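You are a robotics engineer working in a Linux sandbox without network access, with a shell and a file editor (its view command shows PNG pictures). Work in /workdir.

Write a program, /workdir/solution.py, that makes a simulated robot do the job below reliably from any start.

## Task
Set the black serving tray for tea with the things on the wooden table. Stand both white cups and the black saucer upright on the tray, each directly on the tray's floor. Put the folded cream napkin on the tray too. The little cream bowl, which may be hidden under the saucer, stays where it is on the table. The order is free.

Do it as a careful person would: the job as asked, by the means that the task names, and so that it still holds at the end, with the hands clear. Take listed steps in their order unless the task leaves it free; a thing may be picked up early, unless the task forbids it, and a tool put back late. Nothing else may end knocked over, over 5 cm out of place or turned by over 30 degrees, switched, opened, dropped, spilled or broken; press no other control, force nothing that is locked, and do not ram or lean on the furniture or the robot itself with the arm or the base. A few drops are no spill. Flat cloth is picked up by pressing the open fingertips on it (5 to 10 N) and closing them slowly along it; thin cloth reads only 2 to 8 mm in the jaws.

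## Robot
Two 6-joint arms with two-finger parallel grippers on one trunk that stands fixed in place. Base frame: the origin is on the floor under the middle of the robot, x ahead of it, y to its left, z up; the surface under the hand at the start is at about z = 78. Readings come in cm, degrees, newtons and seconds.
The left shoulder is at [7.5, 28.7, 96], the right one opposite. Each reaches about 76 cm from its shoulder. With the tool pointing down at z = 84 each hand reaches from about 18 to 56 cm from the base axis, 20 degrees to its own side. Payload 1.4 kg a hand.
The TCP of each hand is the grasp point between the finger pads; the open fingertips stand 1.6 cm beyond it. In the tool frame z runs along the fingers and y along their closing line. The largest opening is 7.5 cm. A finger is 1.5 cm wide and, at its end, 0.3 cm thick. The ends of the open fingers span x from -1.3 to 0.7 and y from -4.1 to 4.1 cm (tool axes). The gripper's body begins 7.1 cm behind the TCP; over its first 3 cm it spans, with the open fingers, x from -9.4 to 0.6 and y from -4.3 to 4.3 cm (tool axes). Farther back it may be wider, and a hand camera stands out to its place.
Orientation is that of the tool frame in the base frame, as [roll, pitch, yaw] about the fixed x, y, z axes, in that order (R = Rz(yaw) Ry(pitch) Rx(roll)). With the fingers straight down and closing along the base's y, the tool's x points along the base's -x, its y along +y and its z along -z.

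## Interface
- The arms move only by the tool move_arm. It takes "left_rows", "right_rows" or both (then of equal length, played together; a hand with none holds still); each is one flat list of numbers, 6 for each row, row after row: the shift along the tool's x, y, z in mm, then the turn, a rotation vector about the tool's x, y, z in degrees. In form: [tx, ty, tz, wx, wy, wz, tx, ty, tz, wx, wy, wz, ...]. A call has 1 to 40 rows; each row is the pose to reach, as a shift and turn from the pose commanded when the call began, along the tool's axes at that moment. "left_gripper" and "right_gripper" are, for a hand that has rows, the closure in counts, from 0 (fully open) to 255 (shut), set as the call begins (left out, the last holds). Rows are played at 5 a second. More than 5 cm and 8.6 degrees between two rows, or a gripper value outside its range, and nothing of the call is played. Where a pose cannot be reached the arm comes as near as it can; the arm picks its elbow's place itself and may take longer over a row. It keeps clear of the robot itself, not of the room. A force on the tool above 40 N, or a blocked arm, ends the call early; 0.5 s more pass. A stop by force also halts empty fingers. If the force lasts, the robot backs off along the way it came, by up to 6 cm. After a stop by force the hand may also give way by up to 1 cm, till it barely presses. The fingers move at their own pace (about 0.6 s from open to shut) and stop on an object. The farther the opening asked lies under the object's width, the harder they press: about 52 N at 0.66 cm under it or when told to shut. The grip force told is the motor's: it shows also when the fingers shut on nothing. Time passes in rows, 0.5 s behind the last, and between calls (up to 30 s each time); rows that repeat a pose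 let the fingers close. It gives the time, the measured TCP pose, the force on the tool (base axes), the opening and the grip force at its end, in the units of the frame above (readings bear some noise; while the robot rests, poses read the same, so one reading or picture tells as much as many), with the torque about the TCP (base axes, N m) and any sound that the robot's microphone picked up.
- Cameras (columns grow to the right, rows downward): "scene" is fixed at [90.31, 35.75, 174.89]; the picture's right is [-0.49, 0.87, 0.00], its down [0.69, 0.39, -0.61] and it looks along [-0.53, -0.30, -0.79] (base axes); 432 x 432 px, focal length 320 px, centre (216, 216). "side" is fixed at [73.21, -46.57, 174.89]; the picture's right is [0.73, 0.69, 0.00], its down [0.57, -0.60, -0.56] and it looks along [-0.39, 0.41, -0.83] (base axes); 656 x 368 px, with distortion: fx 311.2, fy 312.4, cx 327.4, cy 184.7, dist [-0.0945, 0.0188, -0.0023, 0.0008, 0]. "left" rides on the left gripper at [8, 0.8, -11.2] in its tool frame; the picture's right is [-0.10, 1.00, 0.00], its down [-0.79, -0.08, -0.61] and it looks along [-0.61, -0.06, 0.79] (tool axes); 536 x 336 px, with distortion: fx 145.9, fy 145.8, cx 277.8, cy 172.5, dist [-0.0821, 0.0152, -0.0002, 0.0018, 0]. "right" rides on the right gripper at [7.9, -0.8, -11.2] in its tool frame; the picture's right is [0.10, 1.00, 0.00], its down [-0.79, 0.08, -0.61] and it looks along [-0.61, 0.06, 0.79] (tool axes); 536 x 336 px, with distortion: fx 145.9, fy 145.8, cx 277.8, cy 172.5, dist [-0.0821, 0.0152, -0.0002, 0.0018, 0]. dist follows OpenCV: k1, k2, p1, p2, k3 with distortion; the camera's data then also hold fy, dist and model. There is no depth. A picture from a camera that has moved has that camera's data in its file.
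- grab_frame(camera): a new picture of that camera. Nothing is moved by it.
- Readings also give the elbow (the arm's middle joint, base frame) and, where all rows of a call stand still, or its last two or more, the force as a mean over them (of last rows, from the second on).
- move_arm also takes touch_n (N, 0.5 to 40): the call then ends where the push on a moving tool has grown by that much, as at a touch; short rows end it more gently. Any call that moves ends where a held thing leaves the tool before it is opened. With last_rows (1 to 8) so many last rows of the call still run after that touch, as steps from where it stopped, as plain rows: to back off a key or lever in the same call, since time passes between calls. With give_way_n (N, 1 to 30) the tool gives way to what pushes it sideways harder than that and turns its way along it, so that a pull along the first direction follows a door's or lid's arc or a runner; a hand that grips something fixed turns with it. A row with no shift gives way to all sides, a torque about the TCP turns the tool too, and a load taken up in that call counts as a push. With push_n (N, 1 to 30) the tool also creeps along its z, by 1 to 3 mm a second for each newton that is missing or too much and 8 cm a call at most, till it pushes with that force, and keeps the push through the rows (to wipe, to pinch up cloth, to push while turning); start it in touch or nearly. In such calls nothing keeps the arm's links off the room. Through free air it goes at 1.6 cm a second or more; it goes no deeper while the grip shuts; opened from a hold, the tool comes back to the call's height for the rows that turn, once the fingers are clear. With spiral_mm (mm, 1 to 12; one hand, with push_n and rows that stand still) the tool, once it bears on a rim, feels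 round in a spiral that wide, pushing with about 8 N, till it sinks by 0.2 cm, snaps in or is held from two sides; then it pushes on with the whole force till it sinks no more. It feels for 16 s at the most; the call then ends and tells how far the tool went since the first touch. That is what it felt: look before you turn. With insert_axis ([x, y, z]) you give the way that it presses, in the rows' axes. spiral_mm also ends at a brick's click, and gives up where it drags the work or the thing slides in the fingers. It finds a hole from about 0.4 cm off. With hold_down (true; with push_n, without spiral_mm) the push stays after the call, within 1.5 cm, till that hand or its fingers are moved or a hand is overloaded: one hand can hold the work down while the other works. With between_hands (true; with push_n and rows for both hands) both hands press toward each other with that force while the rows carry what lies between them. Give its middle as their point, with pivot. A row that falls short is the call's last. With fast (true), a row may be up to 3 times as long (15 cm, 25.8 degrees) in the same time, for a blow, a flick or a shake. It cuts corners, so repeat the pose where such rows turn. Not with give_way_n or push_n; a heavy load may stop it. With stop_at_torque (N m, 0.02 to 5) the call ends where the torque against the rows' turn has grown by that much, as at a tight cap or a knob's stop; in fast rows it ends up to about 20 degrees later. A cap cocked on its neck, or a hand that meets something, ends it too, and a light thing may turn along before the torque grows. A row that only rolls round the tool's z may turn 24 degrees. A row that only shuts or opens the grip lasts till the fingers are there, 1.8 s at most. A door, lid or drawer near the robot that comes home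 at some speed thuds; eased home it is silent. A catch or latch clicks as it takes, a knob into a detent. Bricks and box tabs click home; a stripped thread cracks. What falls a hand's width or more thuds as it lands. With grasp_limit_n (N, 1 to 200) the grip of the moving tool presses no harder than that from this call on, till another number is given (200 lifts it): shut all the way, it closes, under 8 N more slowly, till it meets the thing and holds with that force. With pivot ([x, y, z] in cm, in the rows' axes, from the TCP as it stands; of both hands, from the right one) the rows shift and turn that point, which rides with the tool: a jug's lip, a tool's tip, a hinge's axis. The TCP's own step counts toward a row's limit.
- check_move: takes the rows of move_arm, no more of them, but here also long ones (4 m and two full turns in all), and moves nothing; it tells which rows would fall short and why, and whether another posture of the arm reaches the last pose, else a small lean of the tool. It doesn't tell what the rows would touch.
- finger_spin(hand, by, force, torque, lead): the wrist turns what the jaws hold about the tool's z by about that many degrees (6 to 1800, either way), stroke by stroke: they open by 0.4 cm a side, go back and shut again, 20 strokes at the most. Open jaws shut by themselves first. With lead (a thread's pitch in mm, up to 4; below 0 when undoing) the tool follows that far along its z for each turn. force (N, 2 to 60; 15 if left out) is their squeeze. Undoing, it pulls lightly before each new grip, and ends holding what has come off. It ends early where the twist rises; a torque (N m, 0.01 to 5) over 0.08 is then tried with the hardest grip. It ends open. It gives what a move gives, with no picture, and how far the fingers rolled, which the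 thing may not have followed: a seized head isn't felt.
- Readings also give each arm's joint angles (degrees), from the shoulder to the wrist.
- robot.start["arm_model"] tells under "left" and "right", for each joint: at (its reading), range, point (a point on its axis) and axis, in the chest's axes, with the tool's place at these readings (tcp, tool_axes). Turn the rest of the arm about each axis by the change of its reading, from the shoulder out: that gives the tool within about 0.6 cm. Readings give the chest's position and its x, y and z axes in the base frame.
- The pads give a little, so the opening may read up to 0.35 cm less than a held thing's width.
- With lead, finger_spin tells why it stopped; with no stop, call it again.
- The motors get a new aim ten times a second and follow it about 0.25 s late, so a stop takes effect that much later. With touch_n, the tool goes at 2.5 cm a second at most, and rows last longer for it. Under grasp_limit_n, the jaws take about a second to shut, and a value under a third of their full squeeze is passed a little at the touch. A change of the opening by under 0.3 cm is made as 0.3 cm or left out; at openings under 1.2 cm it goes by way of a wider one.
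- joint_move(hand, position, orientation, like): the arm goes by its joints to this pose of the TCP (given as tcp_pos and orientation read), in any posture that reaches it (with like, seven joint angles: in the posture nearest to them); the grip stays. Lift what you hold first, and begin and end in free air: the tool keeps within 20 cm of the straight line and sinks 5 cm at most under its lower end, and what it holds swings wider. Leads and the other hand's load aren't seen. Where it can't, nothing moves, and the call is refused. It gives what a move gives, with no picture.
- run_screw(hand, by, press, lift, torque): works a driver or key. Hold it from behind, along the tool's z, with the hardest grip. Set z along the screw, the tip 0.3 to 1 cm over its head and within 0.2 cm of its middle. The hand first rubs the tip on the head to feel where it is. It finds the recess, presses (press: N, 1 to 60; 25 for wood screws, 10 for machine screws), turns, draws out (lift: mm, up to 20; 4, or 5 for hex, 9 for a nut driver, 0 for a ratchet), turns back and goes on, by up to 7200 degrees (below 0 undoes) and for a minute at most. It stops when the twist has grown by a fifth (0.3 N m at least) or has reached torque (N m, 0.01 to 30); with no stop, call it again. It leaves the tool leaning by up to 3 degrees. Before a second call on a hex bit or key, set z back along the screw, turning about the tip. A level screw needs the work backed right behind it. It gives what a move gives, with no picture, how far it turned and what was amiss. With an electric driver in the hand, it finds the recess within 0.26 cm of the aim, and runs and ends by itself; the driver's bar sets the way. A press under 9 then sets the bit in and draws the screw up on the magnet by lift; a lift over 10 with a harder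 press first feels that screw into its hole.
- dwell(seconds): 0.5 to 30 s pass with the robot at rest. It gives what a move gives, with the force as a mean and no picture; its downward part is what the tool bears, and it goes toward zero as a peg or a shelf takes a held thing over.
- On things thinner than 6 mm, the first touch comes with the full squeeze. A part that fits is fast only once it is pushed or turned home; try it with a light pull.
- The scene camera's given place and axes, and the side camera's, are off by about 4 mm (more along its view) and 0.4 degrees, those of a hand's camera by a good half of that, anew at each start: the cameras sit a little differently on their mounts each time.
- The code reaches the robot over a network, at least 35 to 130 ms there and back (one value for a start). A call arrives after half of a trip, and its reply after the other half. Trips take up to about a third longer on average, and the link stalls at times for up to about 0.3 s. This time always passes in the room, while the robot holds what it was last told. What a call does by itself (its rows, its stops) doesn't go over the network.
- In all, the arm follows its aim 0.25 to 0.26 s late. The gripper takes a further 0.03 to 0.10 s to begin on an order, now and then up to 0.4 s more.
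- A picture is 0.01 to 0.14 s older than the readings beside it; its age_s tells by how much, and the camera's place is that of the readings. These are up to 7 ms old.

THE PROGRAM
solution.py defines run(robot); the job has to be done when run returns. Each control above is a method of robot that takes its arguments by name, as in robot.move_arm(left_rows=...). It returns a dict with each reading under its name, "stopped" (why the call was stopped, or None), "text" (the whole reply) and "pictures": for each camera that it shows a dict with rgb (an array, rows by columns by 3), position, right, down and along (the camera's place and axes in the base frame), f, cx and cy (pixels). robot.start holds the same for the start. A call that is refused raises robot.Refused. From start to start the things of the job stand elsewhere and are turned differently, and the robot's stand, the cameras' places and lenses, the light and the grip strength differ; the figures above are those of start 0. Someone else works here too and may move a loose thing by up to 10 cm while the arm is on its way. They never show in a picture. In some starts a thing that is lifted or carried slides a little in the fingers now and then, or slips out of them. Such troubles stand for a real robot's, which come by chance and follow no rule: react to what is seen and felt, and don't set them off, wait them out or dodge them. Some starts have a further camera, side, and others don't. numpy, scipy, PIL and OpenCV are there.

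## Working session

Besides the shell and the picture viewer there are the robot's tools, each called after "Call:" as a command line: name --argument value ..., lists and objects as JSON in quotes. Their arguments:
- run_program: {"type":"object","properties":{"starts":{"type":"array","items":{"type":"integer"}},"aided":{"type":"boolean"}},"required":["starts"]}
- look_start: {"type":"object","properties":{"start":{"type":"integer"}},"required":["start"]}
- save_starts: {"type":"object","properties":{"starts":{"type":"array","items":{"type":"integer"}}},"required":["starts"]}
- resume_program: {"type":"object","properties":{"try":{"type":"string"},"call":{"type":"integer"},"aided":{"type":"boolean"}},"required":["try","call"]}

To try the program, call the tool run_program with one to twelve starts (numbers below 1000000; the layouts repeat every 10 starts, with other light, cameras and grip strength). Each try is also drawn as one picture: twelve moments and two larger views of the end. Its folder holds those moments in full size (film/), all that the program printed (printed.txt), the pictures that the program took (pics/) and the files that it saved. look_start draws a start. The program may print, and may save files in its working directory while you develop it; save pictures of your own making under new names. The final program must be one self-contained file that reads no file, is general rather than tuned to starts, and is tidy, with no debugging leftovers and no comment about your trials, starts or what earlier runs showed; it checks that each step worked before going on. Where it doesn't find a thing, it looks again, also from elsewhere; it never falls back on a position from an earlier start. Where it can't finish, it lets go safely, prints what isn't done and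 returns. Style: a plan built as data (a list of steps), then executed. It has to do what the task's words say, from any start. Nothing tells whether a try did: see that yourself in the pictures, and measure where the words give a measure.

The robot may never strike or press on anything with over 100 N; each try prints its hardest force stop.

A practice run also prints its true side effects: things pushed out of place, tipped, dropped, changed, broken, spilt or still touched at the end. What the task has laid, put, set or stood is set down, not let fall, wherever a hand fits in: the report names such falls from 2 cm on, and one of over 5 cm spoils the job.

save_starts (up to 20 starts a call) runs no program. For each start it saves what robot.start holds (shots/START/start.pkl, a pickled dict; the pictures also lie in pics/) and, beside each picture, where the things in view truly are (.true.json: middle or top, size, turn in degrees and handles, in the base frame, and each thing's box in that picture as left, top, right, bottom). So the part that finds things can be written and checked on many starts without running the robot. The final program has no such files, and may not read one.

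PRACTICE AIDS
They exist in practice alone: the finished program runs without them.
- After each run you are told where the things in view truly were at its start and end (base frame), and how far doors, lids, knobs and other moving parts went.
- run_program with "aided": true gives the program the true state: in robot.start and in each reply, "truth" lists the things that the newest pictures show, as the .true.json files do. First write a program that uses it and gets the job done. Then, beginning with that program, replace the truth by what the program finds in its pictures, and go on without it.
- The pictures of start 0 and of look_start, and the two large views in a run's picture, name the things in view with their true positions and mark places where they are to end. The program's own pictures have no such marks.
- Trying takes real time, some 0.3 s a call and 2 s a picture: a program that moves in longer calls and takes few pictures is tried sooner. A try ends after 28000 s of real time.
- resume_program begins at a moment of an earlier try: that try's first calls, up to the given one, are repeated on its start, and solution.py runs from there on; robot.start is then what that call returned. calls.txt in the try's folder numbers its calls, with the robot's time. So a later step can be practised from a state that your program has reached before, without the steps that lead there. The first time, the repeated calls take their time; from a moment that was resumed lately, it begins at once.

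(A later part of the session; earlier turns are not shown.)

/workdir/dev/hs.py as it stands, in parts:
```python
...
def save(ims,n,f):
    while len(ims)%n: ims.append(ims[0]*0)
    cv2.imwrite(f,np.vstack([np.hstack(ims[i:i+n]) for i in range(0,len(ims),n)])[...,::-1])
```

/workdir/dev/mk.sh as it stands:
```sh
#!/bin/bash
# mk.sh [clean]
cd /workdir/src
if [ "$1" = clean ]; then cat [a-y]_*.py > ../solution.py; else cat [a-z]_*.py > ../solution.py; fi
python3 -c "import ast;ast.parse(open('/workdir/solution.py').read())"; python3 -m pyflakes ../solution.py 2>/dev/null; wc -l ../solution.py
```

Call:
run_program --starts '[410,411,412,413,414,415,416,417,418,419]'

```text
start 410: the program ran to its end; ended at 350 s after 137 calls; force stops 0; side effects: none; picture: runs/049_start410/film.png
truly, at the start (base frame, cm): saucer middle [53.0, -30.0, 82.1], turned -90.0 degrees; tray top [44.5, 11.0, 78.3], turned -11.0 degrees; small cup middle [42.1, 47.3, 81.1], turned 54.0 degrees; large cup middle [32.7, -29.5, 81.4], turned 135.0 degrees; napkin middle [72.9, -23.9, 78.2], its own corners [[71.5, -12.8, 78.1], [72.8, -13.4, 78.4], [71.4, -13.3, 78.2], [73.6, -12.9, 78.2]], 27% lying open; serving tray middle [44.5, 11.0, 79.2], turned -11.0 degrees; tasting bowl middle [53.0, -30.0, 79.5], turned -90.0 degrees
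truly, at the end (base frame, cm): saucer middle [52.8, 15.7, 79.4], turned -31.0 degrees; tray top [44.5, 11.0, 78.3], turned -11.0 degrees; small cup middle [38.0, 20.0, 81.4], turned 40.0 degrees; large cup middle [52.9, 3.2, 81.7], turned 150.0 degrees; napkin middle [38.0, 5.6, 78.8], its own corners [[28.8, -0.1, 78.5], [28.8, 1.1, 78.7], [29.3, 0.2, 78.5], [28.2, 1.8, 78.5]], 24% lying open; teaspoon middle [21.5, 71.5, 86.7], turned -4.0 degrees; teaspoon middle [22.0, 76.2, 86.7], turned 3.0 degrees; tasting bowl middle [53.0, -30.0, 79.5], turned -90.0 degrees; sugar bowl lid middle [54.5, 73.5, 93.6], turned -90.0 degrees
Trying to stand the second cup on the tray: the left arm stopped: stopped in row 6 (left hand): the held thing left the tool; the commanded pose is now the measured one.
The tray is set.

start 411: the program ran to its end; ended at 238 s after 106 calls; force stops 0; side effects: none; picture: runs/049_start411/film.png
truly, at the start (base frame, cm): saucer middle [48.0, -40.0, 82.1], turned -90.0 degrees; tray top [37.9, -3.9, 78.3], turned -88.0 degrees; small cup middle [44.5, 30.2, 81.1], turned 136.0 degrees; large cup middle [28.0, -46.1, 81.4], turned 123.0 degrees; napkin middle [67.9, -33.9, 78.2], its own corners [[66.5, -22.8, 78.1], [67.8, -23.4, 78.4], [66.4, -23.3, 78.2], [68.6, -22.9, 78.2]], 27% lying open; serving tray middle [37.9, -3.9, 79.2], turned -88.0 degrees; tasting bowl middle [48.0, -40.0, 79.5], turned -90.0 degrees
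truly, at the end (base frame, cm): saucer middle [43.6, -11.0, 79.4], turned -75.0 degrees; tray top [37.9, -3.9, 78.3], turned -88.0 degrees; small cup middle [41.5, 6.3, 81.4], turned 141.0 degrees; large cup middle [29.0, -14.2, 81.7], turned 127.0 degrees; napkin middle [29.6, 1.3, 78.9], its own corners [[23.7, 9.8, 78.4], [25.5, 10.2, 78.7], [24.1, 9.4, 78.5], [25.6, 10.4, 78.5]], 22% lying open; teaspoon middle [16.5, 61.5, 86.7], turned -4.0 degrees; teaspoon middle [17.0, 66.2, 86.7], turned 3.0 degrees; tasting bowl middle [48.1, -40.0, 79.5], turned -88.0 degrees; sugar bowl lid middle [49.5, 63.5, 93.6], turned -90.0 degrees; sugar bowl middle [49.5, 63.5, 89.2], turned -90.0 degrees; tea box middle [17.0, 79.0, 125.9], turned -1.0 degrees
The tray is set.

start 412: the program ran to its end; ended at 293 s after 126 calls; force stops 0; side effects: tray was pushed out of place; picture: runs/049_start412/film.png
truly, at the start (base frame, cm): saucer middle [48.0, -40.0, 82.1], turned -90.0 degrees; tray top [47.1, -0.5, 78.3], turned 14.0 degrees; small cup middle [48.3, 26.9, 81.1], turned 13.0 degrees; large cup middle [32.7, -42.9, 81.4], turned 74.0 degrees; napkin middle [67.9, -33.9, 78.2], its own corners [[66.5, -22.8, 78.1], [67.8, -23.4, 78.4], [66.4, -23.3, 78.2], [68.6, -22.9, 78.2]], 27% lying open; serving tray middle [47.1, -0.5, 79.2], turned 14.0 degrees; tasting bowl middle [48.0, -40.0, 79.5], turned -90.0 degrees
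truly, at the end (base frame, cm): saucer middle [60.7, 8.9, 79.4], turned -84.0 degrees; tray top [54.1, 16.3, 78.3], turned -19.0 degrees; small cup middle [67.3, 19.2, 81.4], turned -86.0 degrees; large cup middle [45.6, 14.7, 81.7], turned 70.0 degrees; napkin middle [50.8, 24.8, 78.7], its own corners [[40.3, 22.3, 78.4], [40.7, 23.4, 78.7], [40.9, 22.0, 78.5], [40.2, 24.2, 78.5]], 25% lying open; teaspoon middle [16.5, 61.5, 86.7], turned -4.0 degrees; teaspoon middle [17.0, 66.2, 86.7], turned 3.0 degrees; tasting bowl middle [48.0, -40.0, 79.5], turned -90.0 degrees; sugar bowl lid middle [49.5, 63.5, 93.6], turned -90.0 degrees; sugar bowl middle [49.5, 63.5, 89.2], turned -90.0 degrees
The tray is set.

start 413: the program ran to its end; ended at 274 s after 111 calls; force stops 0; side effects: none; picture: runs/049_start413/film.png
truly, at the start (base frame, cm): saucer middle [53.0, -40.0, 82.1], turned -90.0 degrees; tray top [50.5, -3.7, 78.3], turned 1.0 degrees; small cup middle [43.0, 26.1, 81.1], turned -143.0 degrees; large cup middle [28.3, -32.3, 81.4], turned 7.0 degrees; napkin middle [72.9, -33.9, 78.2], its own corners [[71.5, -22.8, 78.1], [72.8, -23.4, 78.4], [71.4, -23.3, 78.2], [73.6, -22.9, 78.2]], 27% lying open; serving tray middle [50.5, -3.7, 79.2], turned 1.0 degrees; tasting bowl middle [53.0, -40.0, 79.5], turned -90.0 degrees
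truly, at the end (base frame, cm): saucer middle [58.6, -8.7, 79.4], turned -50.0 degrees; tray top [50.5, -3.7, 78.3], turned 1.0 degrees; small cup middle [57.9, 5.1, 81.4], turned 138.0 degrees; large cup middle [43.5, -10.2, 81.7], turned 37.0 degrees; napkin middle [44.5, 2.1, 78.9], its own corners [[36.3, -4.6, 78.4], [36.0, -2.9, 78.7], [36.2, -3.5, 78.6], [35.4, -2.8, 78.5]], 23% lying open; teaspoon middle [21.5, 61.5, 86.7], turned -4.0 degrees; teaspoon middle [22.0, 66.2, 86.7], turned 3.0 degrees; tasting bowl middle [53.0, -40.1, 79.5], turned -88.0 degrees; sugar bowl lid middle [54.5, 63.5, 93.6], turned -90.0 degrees; sugar bowl middle [54.5, 63.5, 89.2], turned -90.0 degrees
The tray is set.

start 414: the program ran to its end; ended at 332 s after 135 calls; force stops 0; side effects: none; picture: runs/049_start414/film.png
truly, at the start (base frame, cm): saucer middle [53.0, -35.0, 82.1], turned -90.0 degrees; tray top [40.4, 6.2, 78.3], turned 175.0 degrees; small cup middle [58.3, 33.3, 81.1], turned -147.0 degrees; large cup middle [32.7, -26.4, 81.4], turned -37.0 degrees; napkin middle [72.9, -28.9, 78.2], its own corners [[71.5, -17.8, 78.1], [72.8, -18.4, 78.4], [71.4, -18.3, 78.2], [73.6, -17.9, 78.2]], 27% lying open; serving tray middle [40.4, 6.2, 79.2], turned 175.0 degrees; tasting bowl middle [53.0, -35.0, 79.5], turned -90.0 degrees
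truly, at the end (base frame, cm): saucer middle [47.6, 0.6, 79.4], turned -40.0 degrees; tray top [40.4, 6.2, 78.3], turned 175.0 degrees; small cup middle [53.3, 11.9, 81.4], turned -98.0 degrees; large cup middle [31.1, 0.7, 81.7], turned -42.0 degrees; napkin middle [34.1, 14.1, 78.7], its own corners [[24.6, 8.4, 78.4], [24.3, 10.7, 78.7], [24.7, 9.6, 78.6], [24.4, 10.2, 78.5]], 25% lying open; teaspoon middle [21.5, 66.5, 86.7], turned -4.0 degrees; teaspoon middle [22.0, 71.2, 86.7], turned 3.0 degrees; tasting bowl middle [53.0, -35.0, 79.5], turned -90.0 degrees; sugar bowl lid middle [54.5, 68.5, 93.6], turned -90.0 degrees; sugar bowl middle [54.5, 68.5, 89.2], turned -90.0 degrees
The tray is set.

start 415: the program ran to its end; ended at 305 s after 128 calls; force stops 0; side effects: none; picture: runs/049_start415/film.png
truly, at the start (base frame, cm): saucer middle [53.0, -40.0, 82.1], turned -90.0 degrees; tray top [52.8, -5.1, 78.3], turned -174.0 degrees; small cup middle [52.3, 26.6, 81.1], turned 104.0 degrees; large cup middle [33.0, -31.4, 81.4], turned -108.0 degrees; napkin middle [72.9, -33.9, 78.2], its own corners [[71.5, -22.8, 78.1], [72.8, -23.4, 78.4], [71.4, -23.3, 78.2], [73.6, -22.9, 78.2]], 27% lying open; serving tray middle [52.8, -5.1, 79.2], turned -174.0 degrees; tasting bowl middle [53.0, -40.0, 79.5], turned -90.0 degrees
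truly, at the end (base frame, cm): saucer middle [61.2, -8.7, 79.4], turned -42.0 degrees; tray top [52.8, -5.1, 78.3], turned -174.0 degrees; small cup middle [63.3, 5.6, 81.4], turned 44.0 degrees; large cup middle [44.4, -11.7, 81.7], turned -101.0 degrees; napkin middle [45.9, 1.8, 78.8], its own corners [[37.1, -4.7, 78.4], [37.3, -3.6, 78.7], [37.6, -4.4, 78.6], [36.5, -3.2, 78.5]], 24% lying open; teaspoon middle [21.5, 61.5, 86.7], turned -4.0 degrees; teaspoon middle [22.0, 66.2, 86.7], turned 3.0 degrees; sugar bowl lid middle [54.5, 63.5, 93.6], turned -90.0 degrees; tasting bowl middle [53.0, -40.0, 79.5], turned -90.0 degrees; sugar bowl middle [54.5, 63.5, 89.2], turned -90.0 degrees
The tray is set.

start 416: the program ran to its end; ended at 293 s after 120 calls; force stops 0; side effects: none; picture: runs/049_start416/film.png
truly, at the start (base frame, cm): saucer middle [53.0, -35.0, 82.1], turned -90.0 degrees; tray top [56.3, 3.6, 78.3], turned 176.0 degrees; small cup middle [38.8, 31.5, 81.1], turned -83.0 degrees; large cup middle [32.9, -28.6, 81.4], turned 158.0 degrees; napkin middle [72.9, -28.9, 78.2], its own corners [[71.5, -17.8, 78.1], [72.8, -18.4, 78.4], [71.4, -18.3, 78.2], [73.6, -17.9, 78.2]], 27% lying open; serving tray middle [56.3, 3.6, 79.2], turned 176.0 degrees; tasting bowl middle [53.0, -35.0, 79.5], turned -90.0 degrees
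truly, at the end (base frame, cm): saucer middle [64.9, 8.1, 79.4], turned -101.0 degrees; tray top [56.3, 3.6, 78.3], turned 176.0 degrees; small cup middle [49.6, 10.2, 81.4], turned -49.0 degrees; large cup middle [45.0, -0.6, 81.7], turned 134.0 degrees; napkin middle [61.0, -4.6, 78.7], its own corners [[50.9, -8.7, 78.4], [51.2, -7.7, 78.7], [51.5, -8.7, 78.5], [50.6, -6.8, 78.5]], 25% lying open; teaspoon middle [21.5, 66.5, 86.7], turned -4.0 degrees; teaspoon middle [22.0, 71.2, 86.7], turned 3.0 degrees; tasting bowl middle [53.0, -35.0, 79.5], turned -90.0 degrees; sugar bowl lid middle [54.5, 68.5, 93.6], turned -90.0 degrees; sugar bowl middle [54.5, 68.5, 89.2], turned -90.0 degrees
The tray is set.

start 417: the program ran to its end; ended at 278 s after 116 calls; force stops 0; side effects: none; picture: runs/049_start417/film.png
truly, at the start (base frame, cm): saucer middle [53.0, -40.0, 82.1], turned -90.0 degrees; tray top [41.9, -5.4, 78.3], turned -95.0 degrees; small cup middle [43.8, 27.2, 81.1], turned -82.0 degrees; large cup middle [34.2, -36.4, 81.4], turned -27.0 degrees; napkin middle [72.9, -33.9, 78.2], its own corners [[71.5, -22.7, 78.1], [72.8, -23.4, 78.4], [71.4, -23.3, 78.2], [73.6, -22.9, 78.2]], 27% lying open; serving tray middle [41.9, -5.4, 79.2], turned -95.0 degrees; tasting bowl middle [53.0, -40.0, 79.5], turned -90.0 degrees
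truly, at the end (base frame, cm): saucer middle [47.2, 0.7, 79.4], turned -77.0 degrees; tray top [41.9, -5.4, 78.3], turned -95.0 degrees; small cup middle [35.6, 5.6, 81.4], turned -62.0 degrees; large cup middle [33.9, -5.3, 81.7], turned -37.0 degrees; napkin middle [40.3, -15.6, 78.6], its own corners [[30.5, -20.8, 78.4], [30.4, -19.2, 78.7], [30.8, -20.3, 78.5], [29.9, -18.8, 78.5]], 26% lying open; teaspoon middle [21.5, 61.5, 86.7], turned -4.0 degrees; teaspoon middle [22.0, 66.2, 86.7], turned 3.0 degrees; tasting bowl middle [53.0, -40.0, 79.5], turned -90.0 degrees; sugar bowl lid middle [54.5, 63.5, 93.6], turned -90.0 degrees; sugar bowl middle [54.5, 63.5, 89.2], turned -90.0 degrees
Trying to stand the second cup on the tray: the hand does not see the cup where it was.
The tray is set.

start 418: the program ran to its end; ended at 251 s after 108 calls; force stops 0; side effects: none; picture: runs/049_start418/film.png
truly, at the start (base frame, cm): saucer middle [53.0, -40.0, 82.1], turned -90.0 degrees; tray top [58.2, -3.8, 78.3], turned -9.0 degrees; small cup middle [43.3, 36.6, 81.1], turned -170.0 degrees; large cup middle [36.5, -38.0, 81.4], turned 60.0 degrees; napkin middle [72.9, -33.9, 78.2], its own corners [[71.5, -22.8, 78.1], [72.8, -23.4, 78.4], [71.4, -23.3, 78.2], [73.6, -22.9, 78.2]], 27% lying open; serving tray middle [58.2, -3.8, 79.2], turned -9.0 degrees; tasting bowl middle [53.0, -40.0, 79.5], turned -90.0 degrees
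truly, at the end (base frame, cm): saucer middle [67.3, -0.1, 79.4], turned -117.0 degrees; tray top [58.2, -3.8, 78.3], turned -9.0 degrees; small cup middle [50.2, 3.2, 81.4], turned -144.0 degrees; large cup middle [67.3, -12.8, 81.7], turned 40.0 degrees; napkin middle [51.0, -10.0, 78.9], its own corners [[44.2, -14.5, 78.4], [41.4, -12.9, 79.0], [41.6, -14.1, 78.6], [44.0, -12.8, 78.3]], 23% lying open; teaspoon middle [21.5, 61.5, 86.7], turned -4.0 degrees; teaspoon middle [22.0, 66.2, 86.7], turned 3.0 degrees; tasting bowl middle [53.0, -40.0, 79.5], turned -91.0 degrees; sugar bowl lid middle [54.5, 63.5, 93.6], turned -90.0 degrees; sugar bowl middle [54.5, 63.5, 89.2], turned -90.0 degrees
The tray is set.

start 419: the program ran to its end; ended at 295 s after 117 calls; force stops 0; side effects: none; picture: runs/049_start419/film.png
truly, at the start (base frame, cm): saucer middle [53.0, -35.0, 82.1], turned -90.0 degrees; tray top [44.6, 0.8, 78.3], turned -82.0 degrees; small cup middle [39.5, 41.7, 81.1], turned 90.0 degrees; large cup middle [27.2, -41.5, 81.4], turned 138.0 degrees; napkin middle [72.9, -28.9, 78.2], its own corners [[71.5, -17.8, 78.1], [72.8, -18.4, 78.4], [71.4, -18.3, 78.2], [73.6, -17.9, 78.2]], 27% lying open; serving tray middle [44.6, 0.8, 79.2], turned -82.0 degrees; tasting bowl middle [53.0, -35.0, 79.5], turned -90.0 degrees
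truly, at the end (base frame, cm): saucer middle [50.3, -2.2, 79.4], turned -74.0 degrees; tray top [44.6, 0.8, 78.3], turned -82.0 degrees; small cup middle [50.2, 12.8, 81.4], turned 62.0 degrees; large cup middle [38.0, -10.0, 81.7], turned 142.0 degrees; napkin middle [36.4, 5.7, 78.7], its own corners [[30.6, 14.7, 78.4], [31.3, 14.6, 78.7], [30.7, 14.4, 78.5], [32.1, 15.5, 78.6]], 25% lying open; teaspoon middle [21.5, 66.5, 86.7], turned -4.0 degrees; teaspoon middle [22.0, 71.2, 86.7], turned 3.0 degrees; tasting bowl middle [53.1, -34.9, 79.5], turned -90.0 degrees; sugar bowl lid middle [54.5, 68.5, 93.6], turned -90.0 degrees; sugar bowl middle [54.5, 68.5, 89.2], turned -90.0 degrees
Trying to stand the first cup on the tray: the hand does not see the cup where it was.
The tray is set.
```

View /workdir/runs/049_start412/film.png

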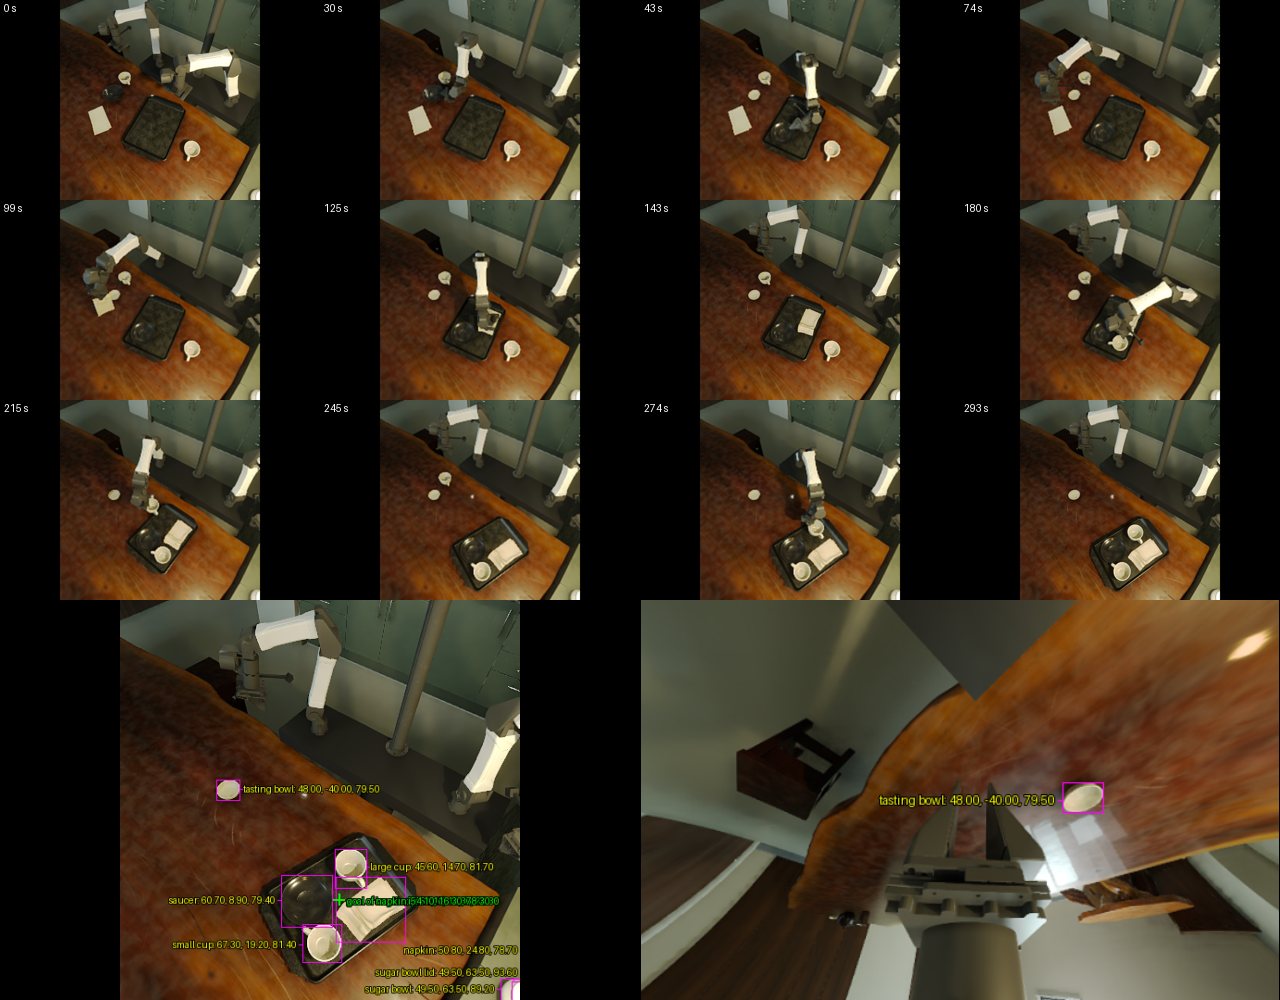

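```bash
cd /workdir; cat runs/049_start412/calls.txt | awk '{printf "%s:%s%s ", $1,$2,substr($4,1,1)}'; echo; ls runs/049_start412/pics/*.png | xargs -n1 basename | tr '\n' ' '; python3 - <<'EOF'
import glob,cv2,numpy as np
from PIL import Image
ims=[]
for f in sorted(glob.glob('/workdir/runs/049_start412/pics/*_scene.png')):
    im=np.array(Image.open(f).convert('RGB'))[60:420,40:400]; im=(255*(im/255.)**.75).astype(np.uint8).copy()
    cv2.putText(im,f.split('/')[-1],(5,20),0,.6,(255,255,0),2); ims.append(im)
while len(ims)%4: ims.append(ims[0]*0)
Image.fromarray(np.vstack([np.hstack(ims[i:i+4]) for i in range(0,len(ims),4)])).save('/workdir/pics/m2.png')
EOF
```

```text
1:3.6m 2:9.8m 3:9.9g 4:10.0g 5:23.0m 6:23.1g 7:24.9m 8:25.0g 9:27.1m 10:30.3m 11:32.1m 12:33.1m 13:37.7m 14:37.8g 15:37.9g 16:40.4m 17:43.4m 18:46.2m 19:48.5m 20:50.4m 21:59.0m 22:60.6m 23:60.7g 24:60.8g 25:74.0m 26:75.4m 27:75.5g 28:77.9m 29:78.0g 30:79.5m 31:81.2m 32:83.0m 33:84.2m 34:85.6m 35:86.8m 36:89.1m 37:91.0m 38:92.8m 39:95.8m 40:99.4m 41:108.0m 42:109.0m 43:109.1g 44:109.2g 45:110.5g 46:117.5m 47:118.7m 48:120.5m 49:121.9m 50:123.3m 51:124.7m 52:126.0m 53:127.8m 54:130.2m 55:131.8m 56:140.4m 57:143.4m 58:143.5g 59:143.6g 60:156.5m 61:157.4m 62:157.5g 63:158.9m 64:159.0g 65:161.4m 66:164.7m 67:166.6m 68:167.5m 69:170.5m 70:170.6g 71:170.7g 72:173.0m 73:176.0m 74:178.0m 75:180.4m 76:181.7m 77:190.3m 78:191.7m 79:191.8g 80:191.9g 81:200.6m 82:200.7g 83:202.1m 84:202.1g 85:204.5m 86:208.1m 87:209.9m 88:214.9m 89:215.0g 90:215.1g 91:217.6m 92:219.6m 93:219.6g 94:219.7g 95:222.1m 96:223.1m 97:229.3m 98:229.3g 99:229.4g 100:230.7m 101:231.6m 102:234.6m 103:236.6m 104:239.0m 105:240.0m 106:244.6m 107:244.6g 108:244.8g 109:257.0m 110:257.1g 111:258.4m 112:258.5g 113:261.1m 114:264.4m 115:266.3m 116:273.7m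 117:273.8g 118:273.9g 119:276.0m 120:279.0m 121:281.8m 122:284.2m 123:285.4m 124:293.2m 125:293.3g 126:293.4g 
000_left.png 000_right.png 000_scene.png 000_side.png 004_scene.png 005_side.png 008_right.png 010_right.png 018_scene.png 019_side.png 030_scene.png 031_side.png 035_right.png 037_right.png 056_scene.png 057_side.png 058_right.png 075_scene.png 076_side.png 080_left.png 082_left.png 089_scene.png 090_side.png 100_scene.png 101_side.png 103_right.png 106_right.png 112_scene.png 113_side.png 116_scene.png 117_side.png 121_scene.png 122_side.png 131_scene.png 132_side.png 134_right.png 137_right.png 143_scene.png 144_side.png 152_scene.png 153_side.png 
```

View /workdir/pics/m2.png

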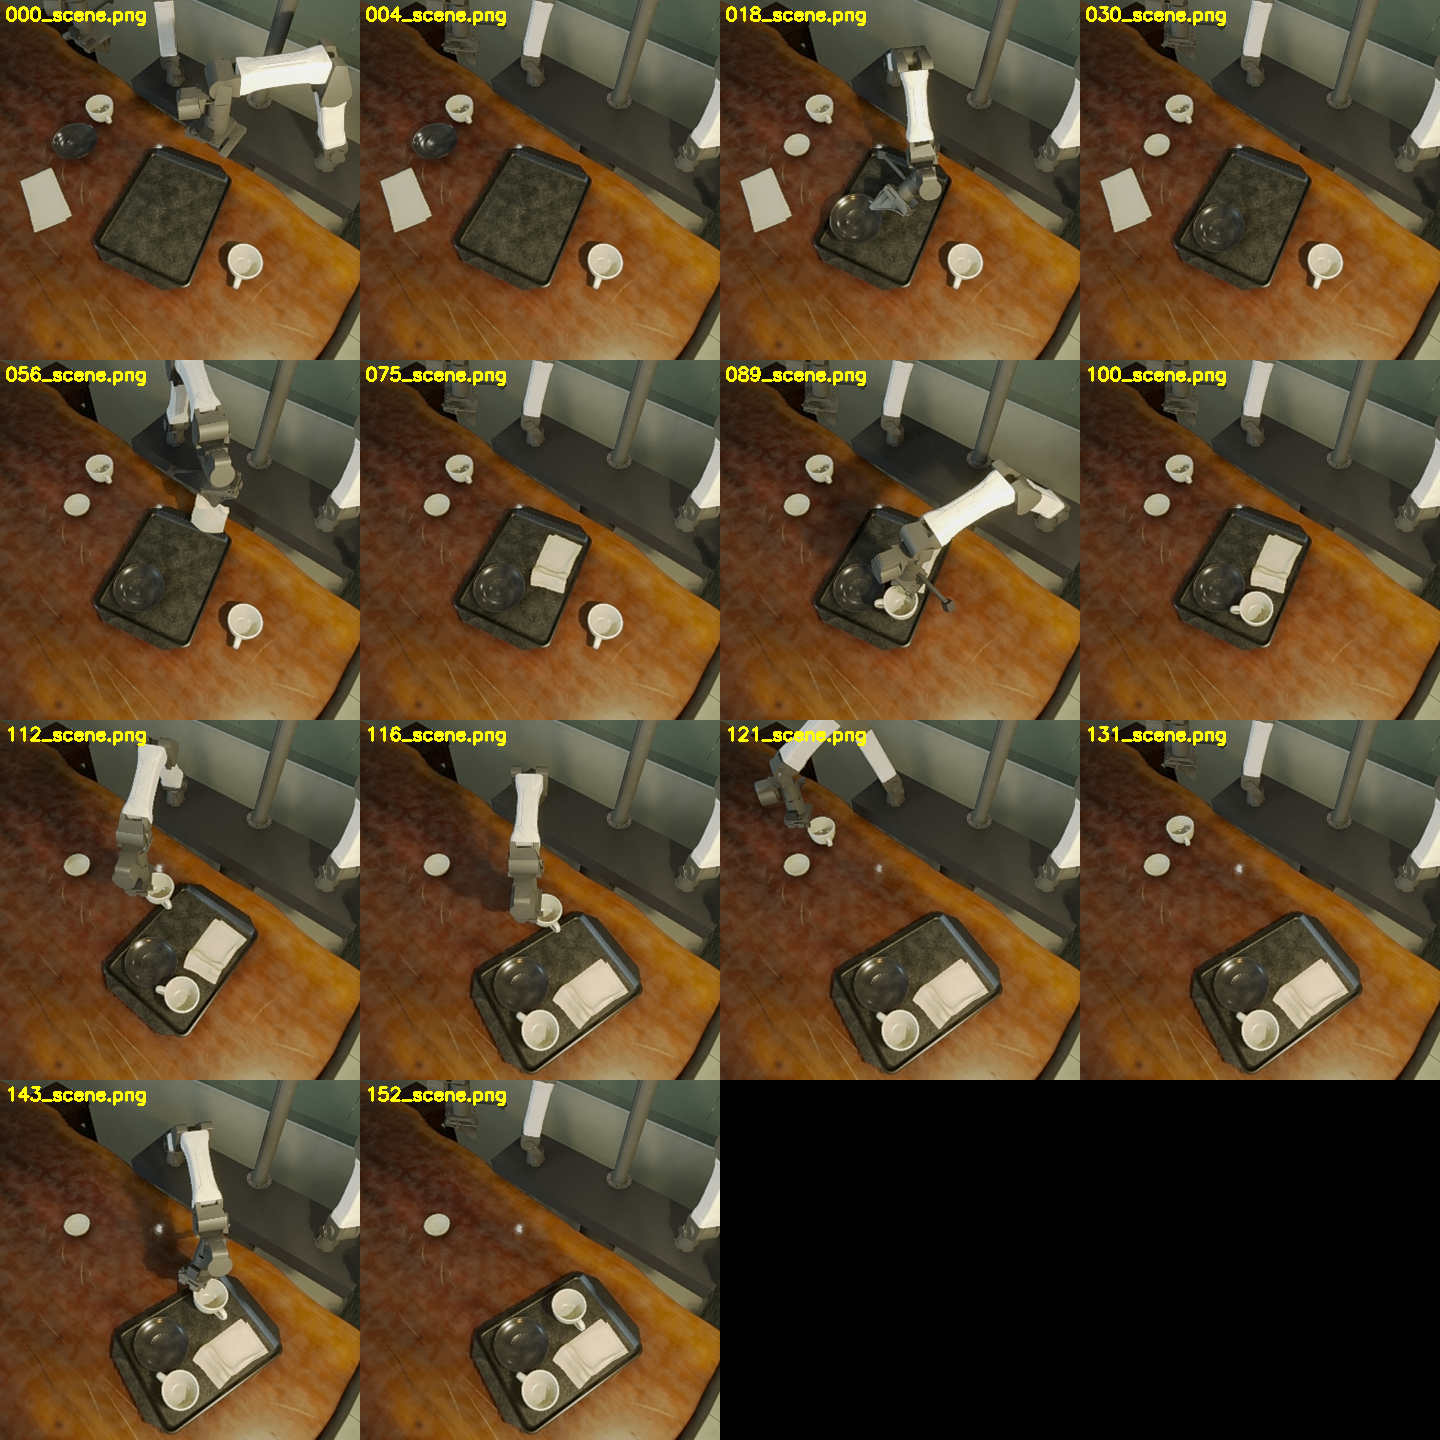

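```bash
cd /workdir; dev/mk.sh
```

```text
1825 ../solution.py
```

Call:
resume_program --try "049_start412" --call 78 --aided true

```text
start 412: the program ran to its end; ended at 237 s after 21 calls; force stops 0; side effects: none; picture: runs/050_start412/film.png
truly, at the start (base frame, cm): saucer middle [48.0, -40.0, 82.1], turned -90.0 degrees; tray top [47.1, -0.5, 78.3], turned 14.0 degrees; small cup middle [48.3, 26.9, 81.1], turned 13.0 degrees; large cup middle [32.7, -42.9, 81.4], turned 74.0 degrees; napkin middle [67.9, -33.9, 78.2], its own corners [[66.5, -22.8, 78.1], [67.8, -23.4, 78.4], [66.4, -23.3, 78.2], [68.6, -22.9, 78.2]], 27% lying open; serving tray middle [47.1, -0.5, 79.2], turned 14.0 degrees; tasting bowl middle [48.0, -40.0, 79.5], turned -90.0 degrees
truly, at the end (base frame, cm): saucer middle [56.7, -3.1, 79.4], turned -51.0 degrees; tray top [47.1, -0.5, 78.3], turned 14.0 degrees; small cup middle [56.6, 9.1, 81.4], turned -53.0 degrees; large cup middle [40.3, -7.8, 81.7], turned 66.0 degrees; napkin middle [39.7, 4.9, 78.7], its own corners [[32.3, -3.0, 78.4], [32.0, -1.8, 78.7], [33.0, -2.9, 78.5], [31.2, -1.4, 78.5]], 25% lying open; teaspoon middle [16.5, 61.5, 86.7], turned -4.0 degrees; teaspoon middle [17.0, 66.2, 86.7], turned 3.0 degrees; tasting bowl middle [48.0, -40.0, 79.5], turned -90.0 degrees; sugar bowl lid middle [49.5, 63.5, 93.6], turned -90.0 degrees; sugar bowl middle [49.5, 63.5, 89.2], turned -90.0 degrees
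21 The tray is set.
```

```bash
cd /workdir; cut -c1-260 runs/050_start412/dbg.txt | head -50; cat runs/049_start412/pics/112_scene.json
```

```text
2 | SCENE | tray[46.7 -0.6 78. ]  | saucer[56.4 -3.2 78.3] e[-0.3 -0.1  0. ] | napkin[38.8  4.8 78.3] e[-0.6 -0.4] h[9.1 5.6] y18 | bowl[ 47.4 -40.1  78. ] e[-0.6 -0.1  0. ] | cup[ 31.5 -44.3  78. ] e[-0.8 -0.1 -0. ] y1 | cup[55.6 10.  78.3] e[-0.2 -0.2  0. ] 
    ARRANGE cup[40.1 -8.4] gap 3.9
    ARRANGE cup[40.1 -8.4] gap 3.9
    TRANSFER right tilt 9 [-0.3 -4.3  5.1] 48.0 48.0
3 r swing<travel t204 [ 34.4 -47.9  91.8] el95 Fz 0.4 w 4.38 
    4 PLUMB [-1.8  4.8]
    4 DISH [ 32.3 -44.3  78.7] e[-0.1 -0.1  0.7] y1 [ 0.1 -0.5] q0.68 s0.90
5 r move<pick_dish t205 [ 34.9 -47.2  88.9] el99 Fz 2.0 w 4.38 
    6 DISH [ 32.1 -44.4  78.6] e[-0.2 -0.2  0.6] y1 [-0.4  1.4] q0.67 s0.88
7 r move<pick_dish t208 [ 35.3 -47.3  83.3] el104 Fz 2.3 w 4.38 
8 r grip<pick_dish t211 [ 35.  -47.2  83.1] el104 Fz 0.1 w 0.73  [large cup [ 32.6 -43.8  78.   64.    1. ]]
    CARRY top 4.5
9 r move<bring_dish t214 [ 35.5 -47.4  86.7] el100 Fz -4.1 w 0.59  [large cup [ 32.5 -44.5  79.6  70.    4. ]]
10 r move<bring_dish t215 [ 35.3 -47.4  87.2] el100 Fz -1.8 w 0.59  [large cup [ 32.3 -44.4  80.1  70.    4. ]]
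11 r bring_dish<set_dish t220 [ 42.8 -11.2  86.6] el74 Fz -2.5 w 0.53  [large cup [39.6 -8.5 79.2 65.   4. ]]
    HELD [-0.   0.5  0. ] true e[0.2 0.4 2.3] y-65
    PLACE [40.1 -8.9 78.3]
14 r move<release_dish t222 [ 42.9 -11.9  85.6] el78 Fz -0.2 w 0.53  [large cup [39.7 -8.9 78.3 65.   4. ]]
15 r touch_down<release_dish t226 [ 42.9 -12.   85.4] el78 Fz 3.5 w 0.53  [large cup [39.7 -9.  78.3 65.   2. ]]
16 r grip<release_dish t228 [ 42.9 -11.9  85.4] el78 Fz 0.6 w 2.45  [large cup [39.8 -9.  78.3 66.   0. ]]
17 r move<release_dish t231 [ 43.  -12.1  90.3] el71 Fz -2.2 w 2.45 
18 r move<rise t232 [ 43.1 -12.   92. ] el67 Fz -0.7 w 2.45 
19 r swing<travel t237 [ 19.6 -46.   98. ] el114 Fz 2.9 w 2.45 
21 | SCENE | tray[46.7 -0.6 78. ] e[-0.4 -0.1  0. ] y-0 | saucer[56.4 -3.2 78.3] e[-0.3 -0.1  0. ] | napkin[38.8  4.9 78.3] e[-0.6 -0.3] h[9.  5.5] y16 | bowl[ 47.4 -40.1  78. ] e[-0.6 -0.1 -0. ] | cup[39.2 -9.1 78.3] e[-0.5 -0.1  0. ] y-1 | cup[55.6 10.  78.3
The tray is set.
{"position": [78.23, 27.74, 171.05], "right": [-0.6171, 0.7869, 0.0], "down": [0.6506, 0.5103, -0.5624], "along": [-0.4425, -0.3471, -0.8269], "f": 321.5, "cx": 216.0, "cy": 216.0, "age_s": 0.04}
```

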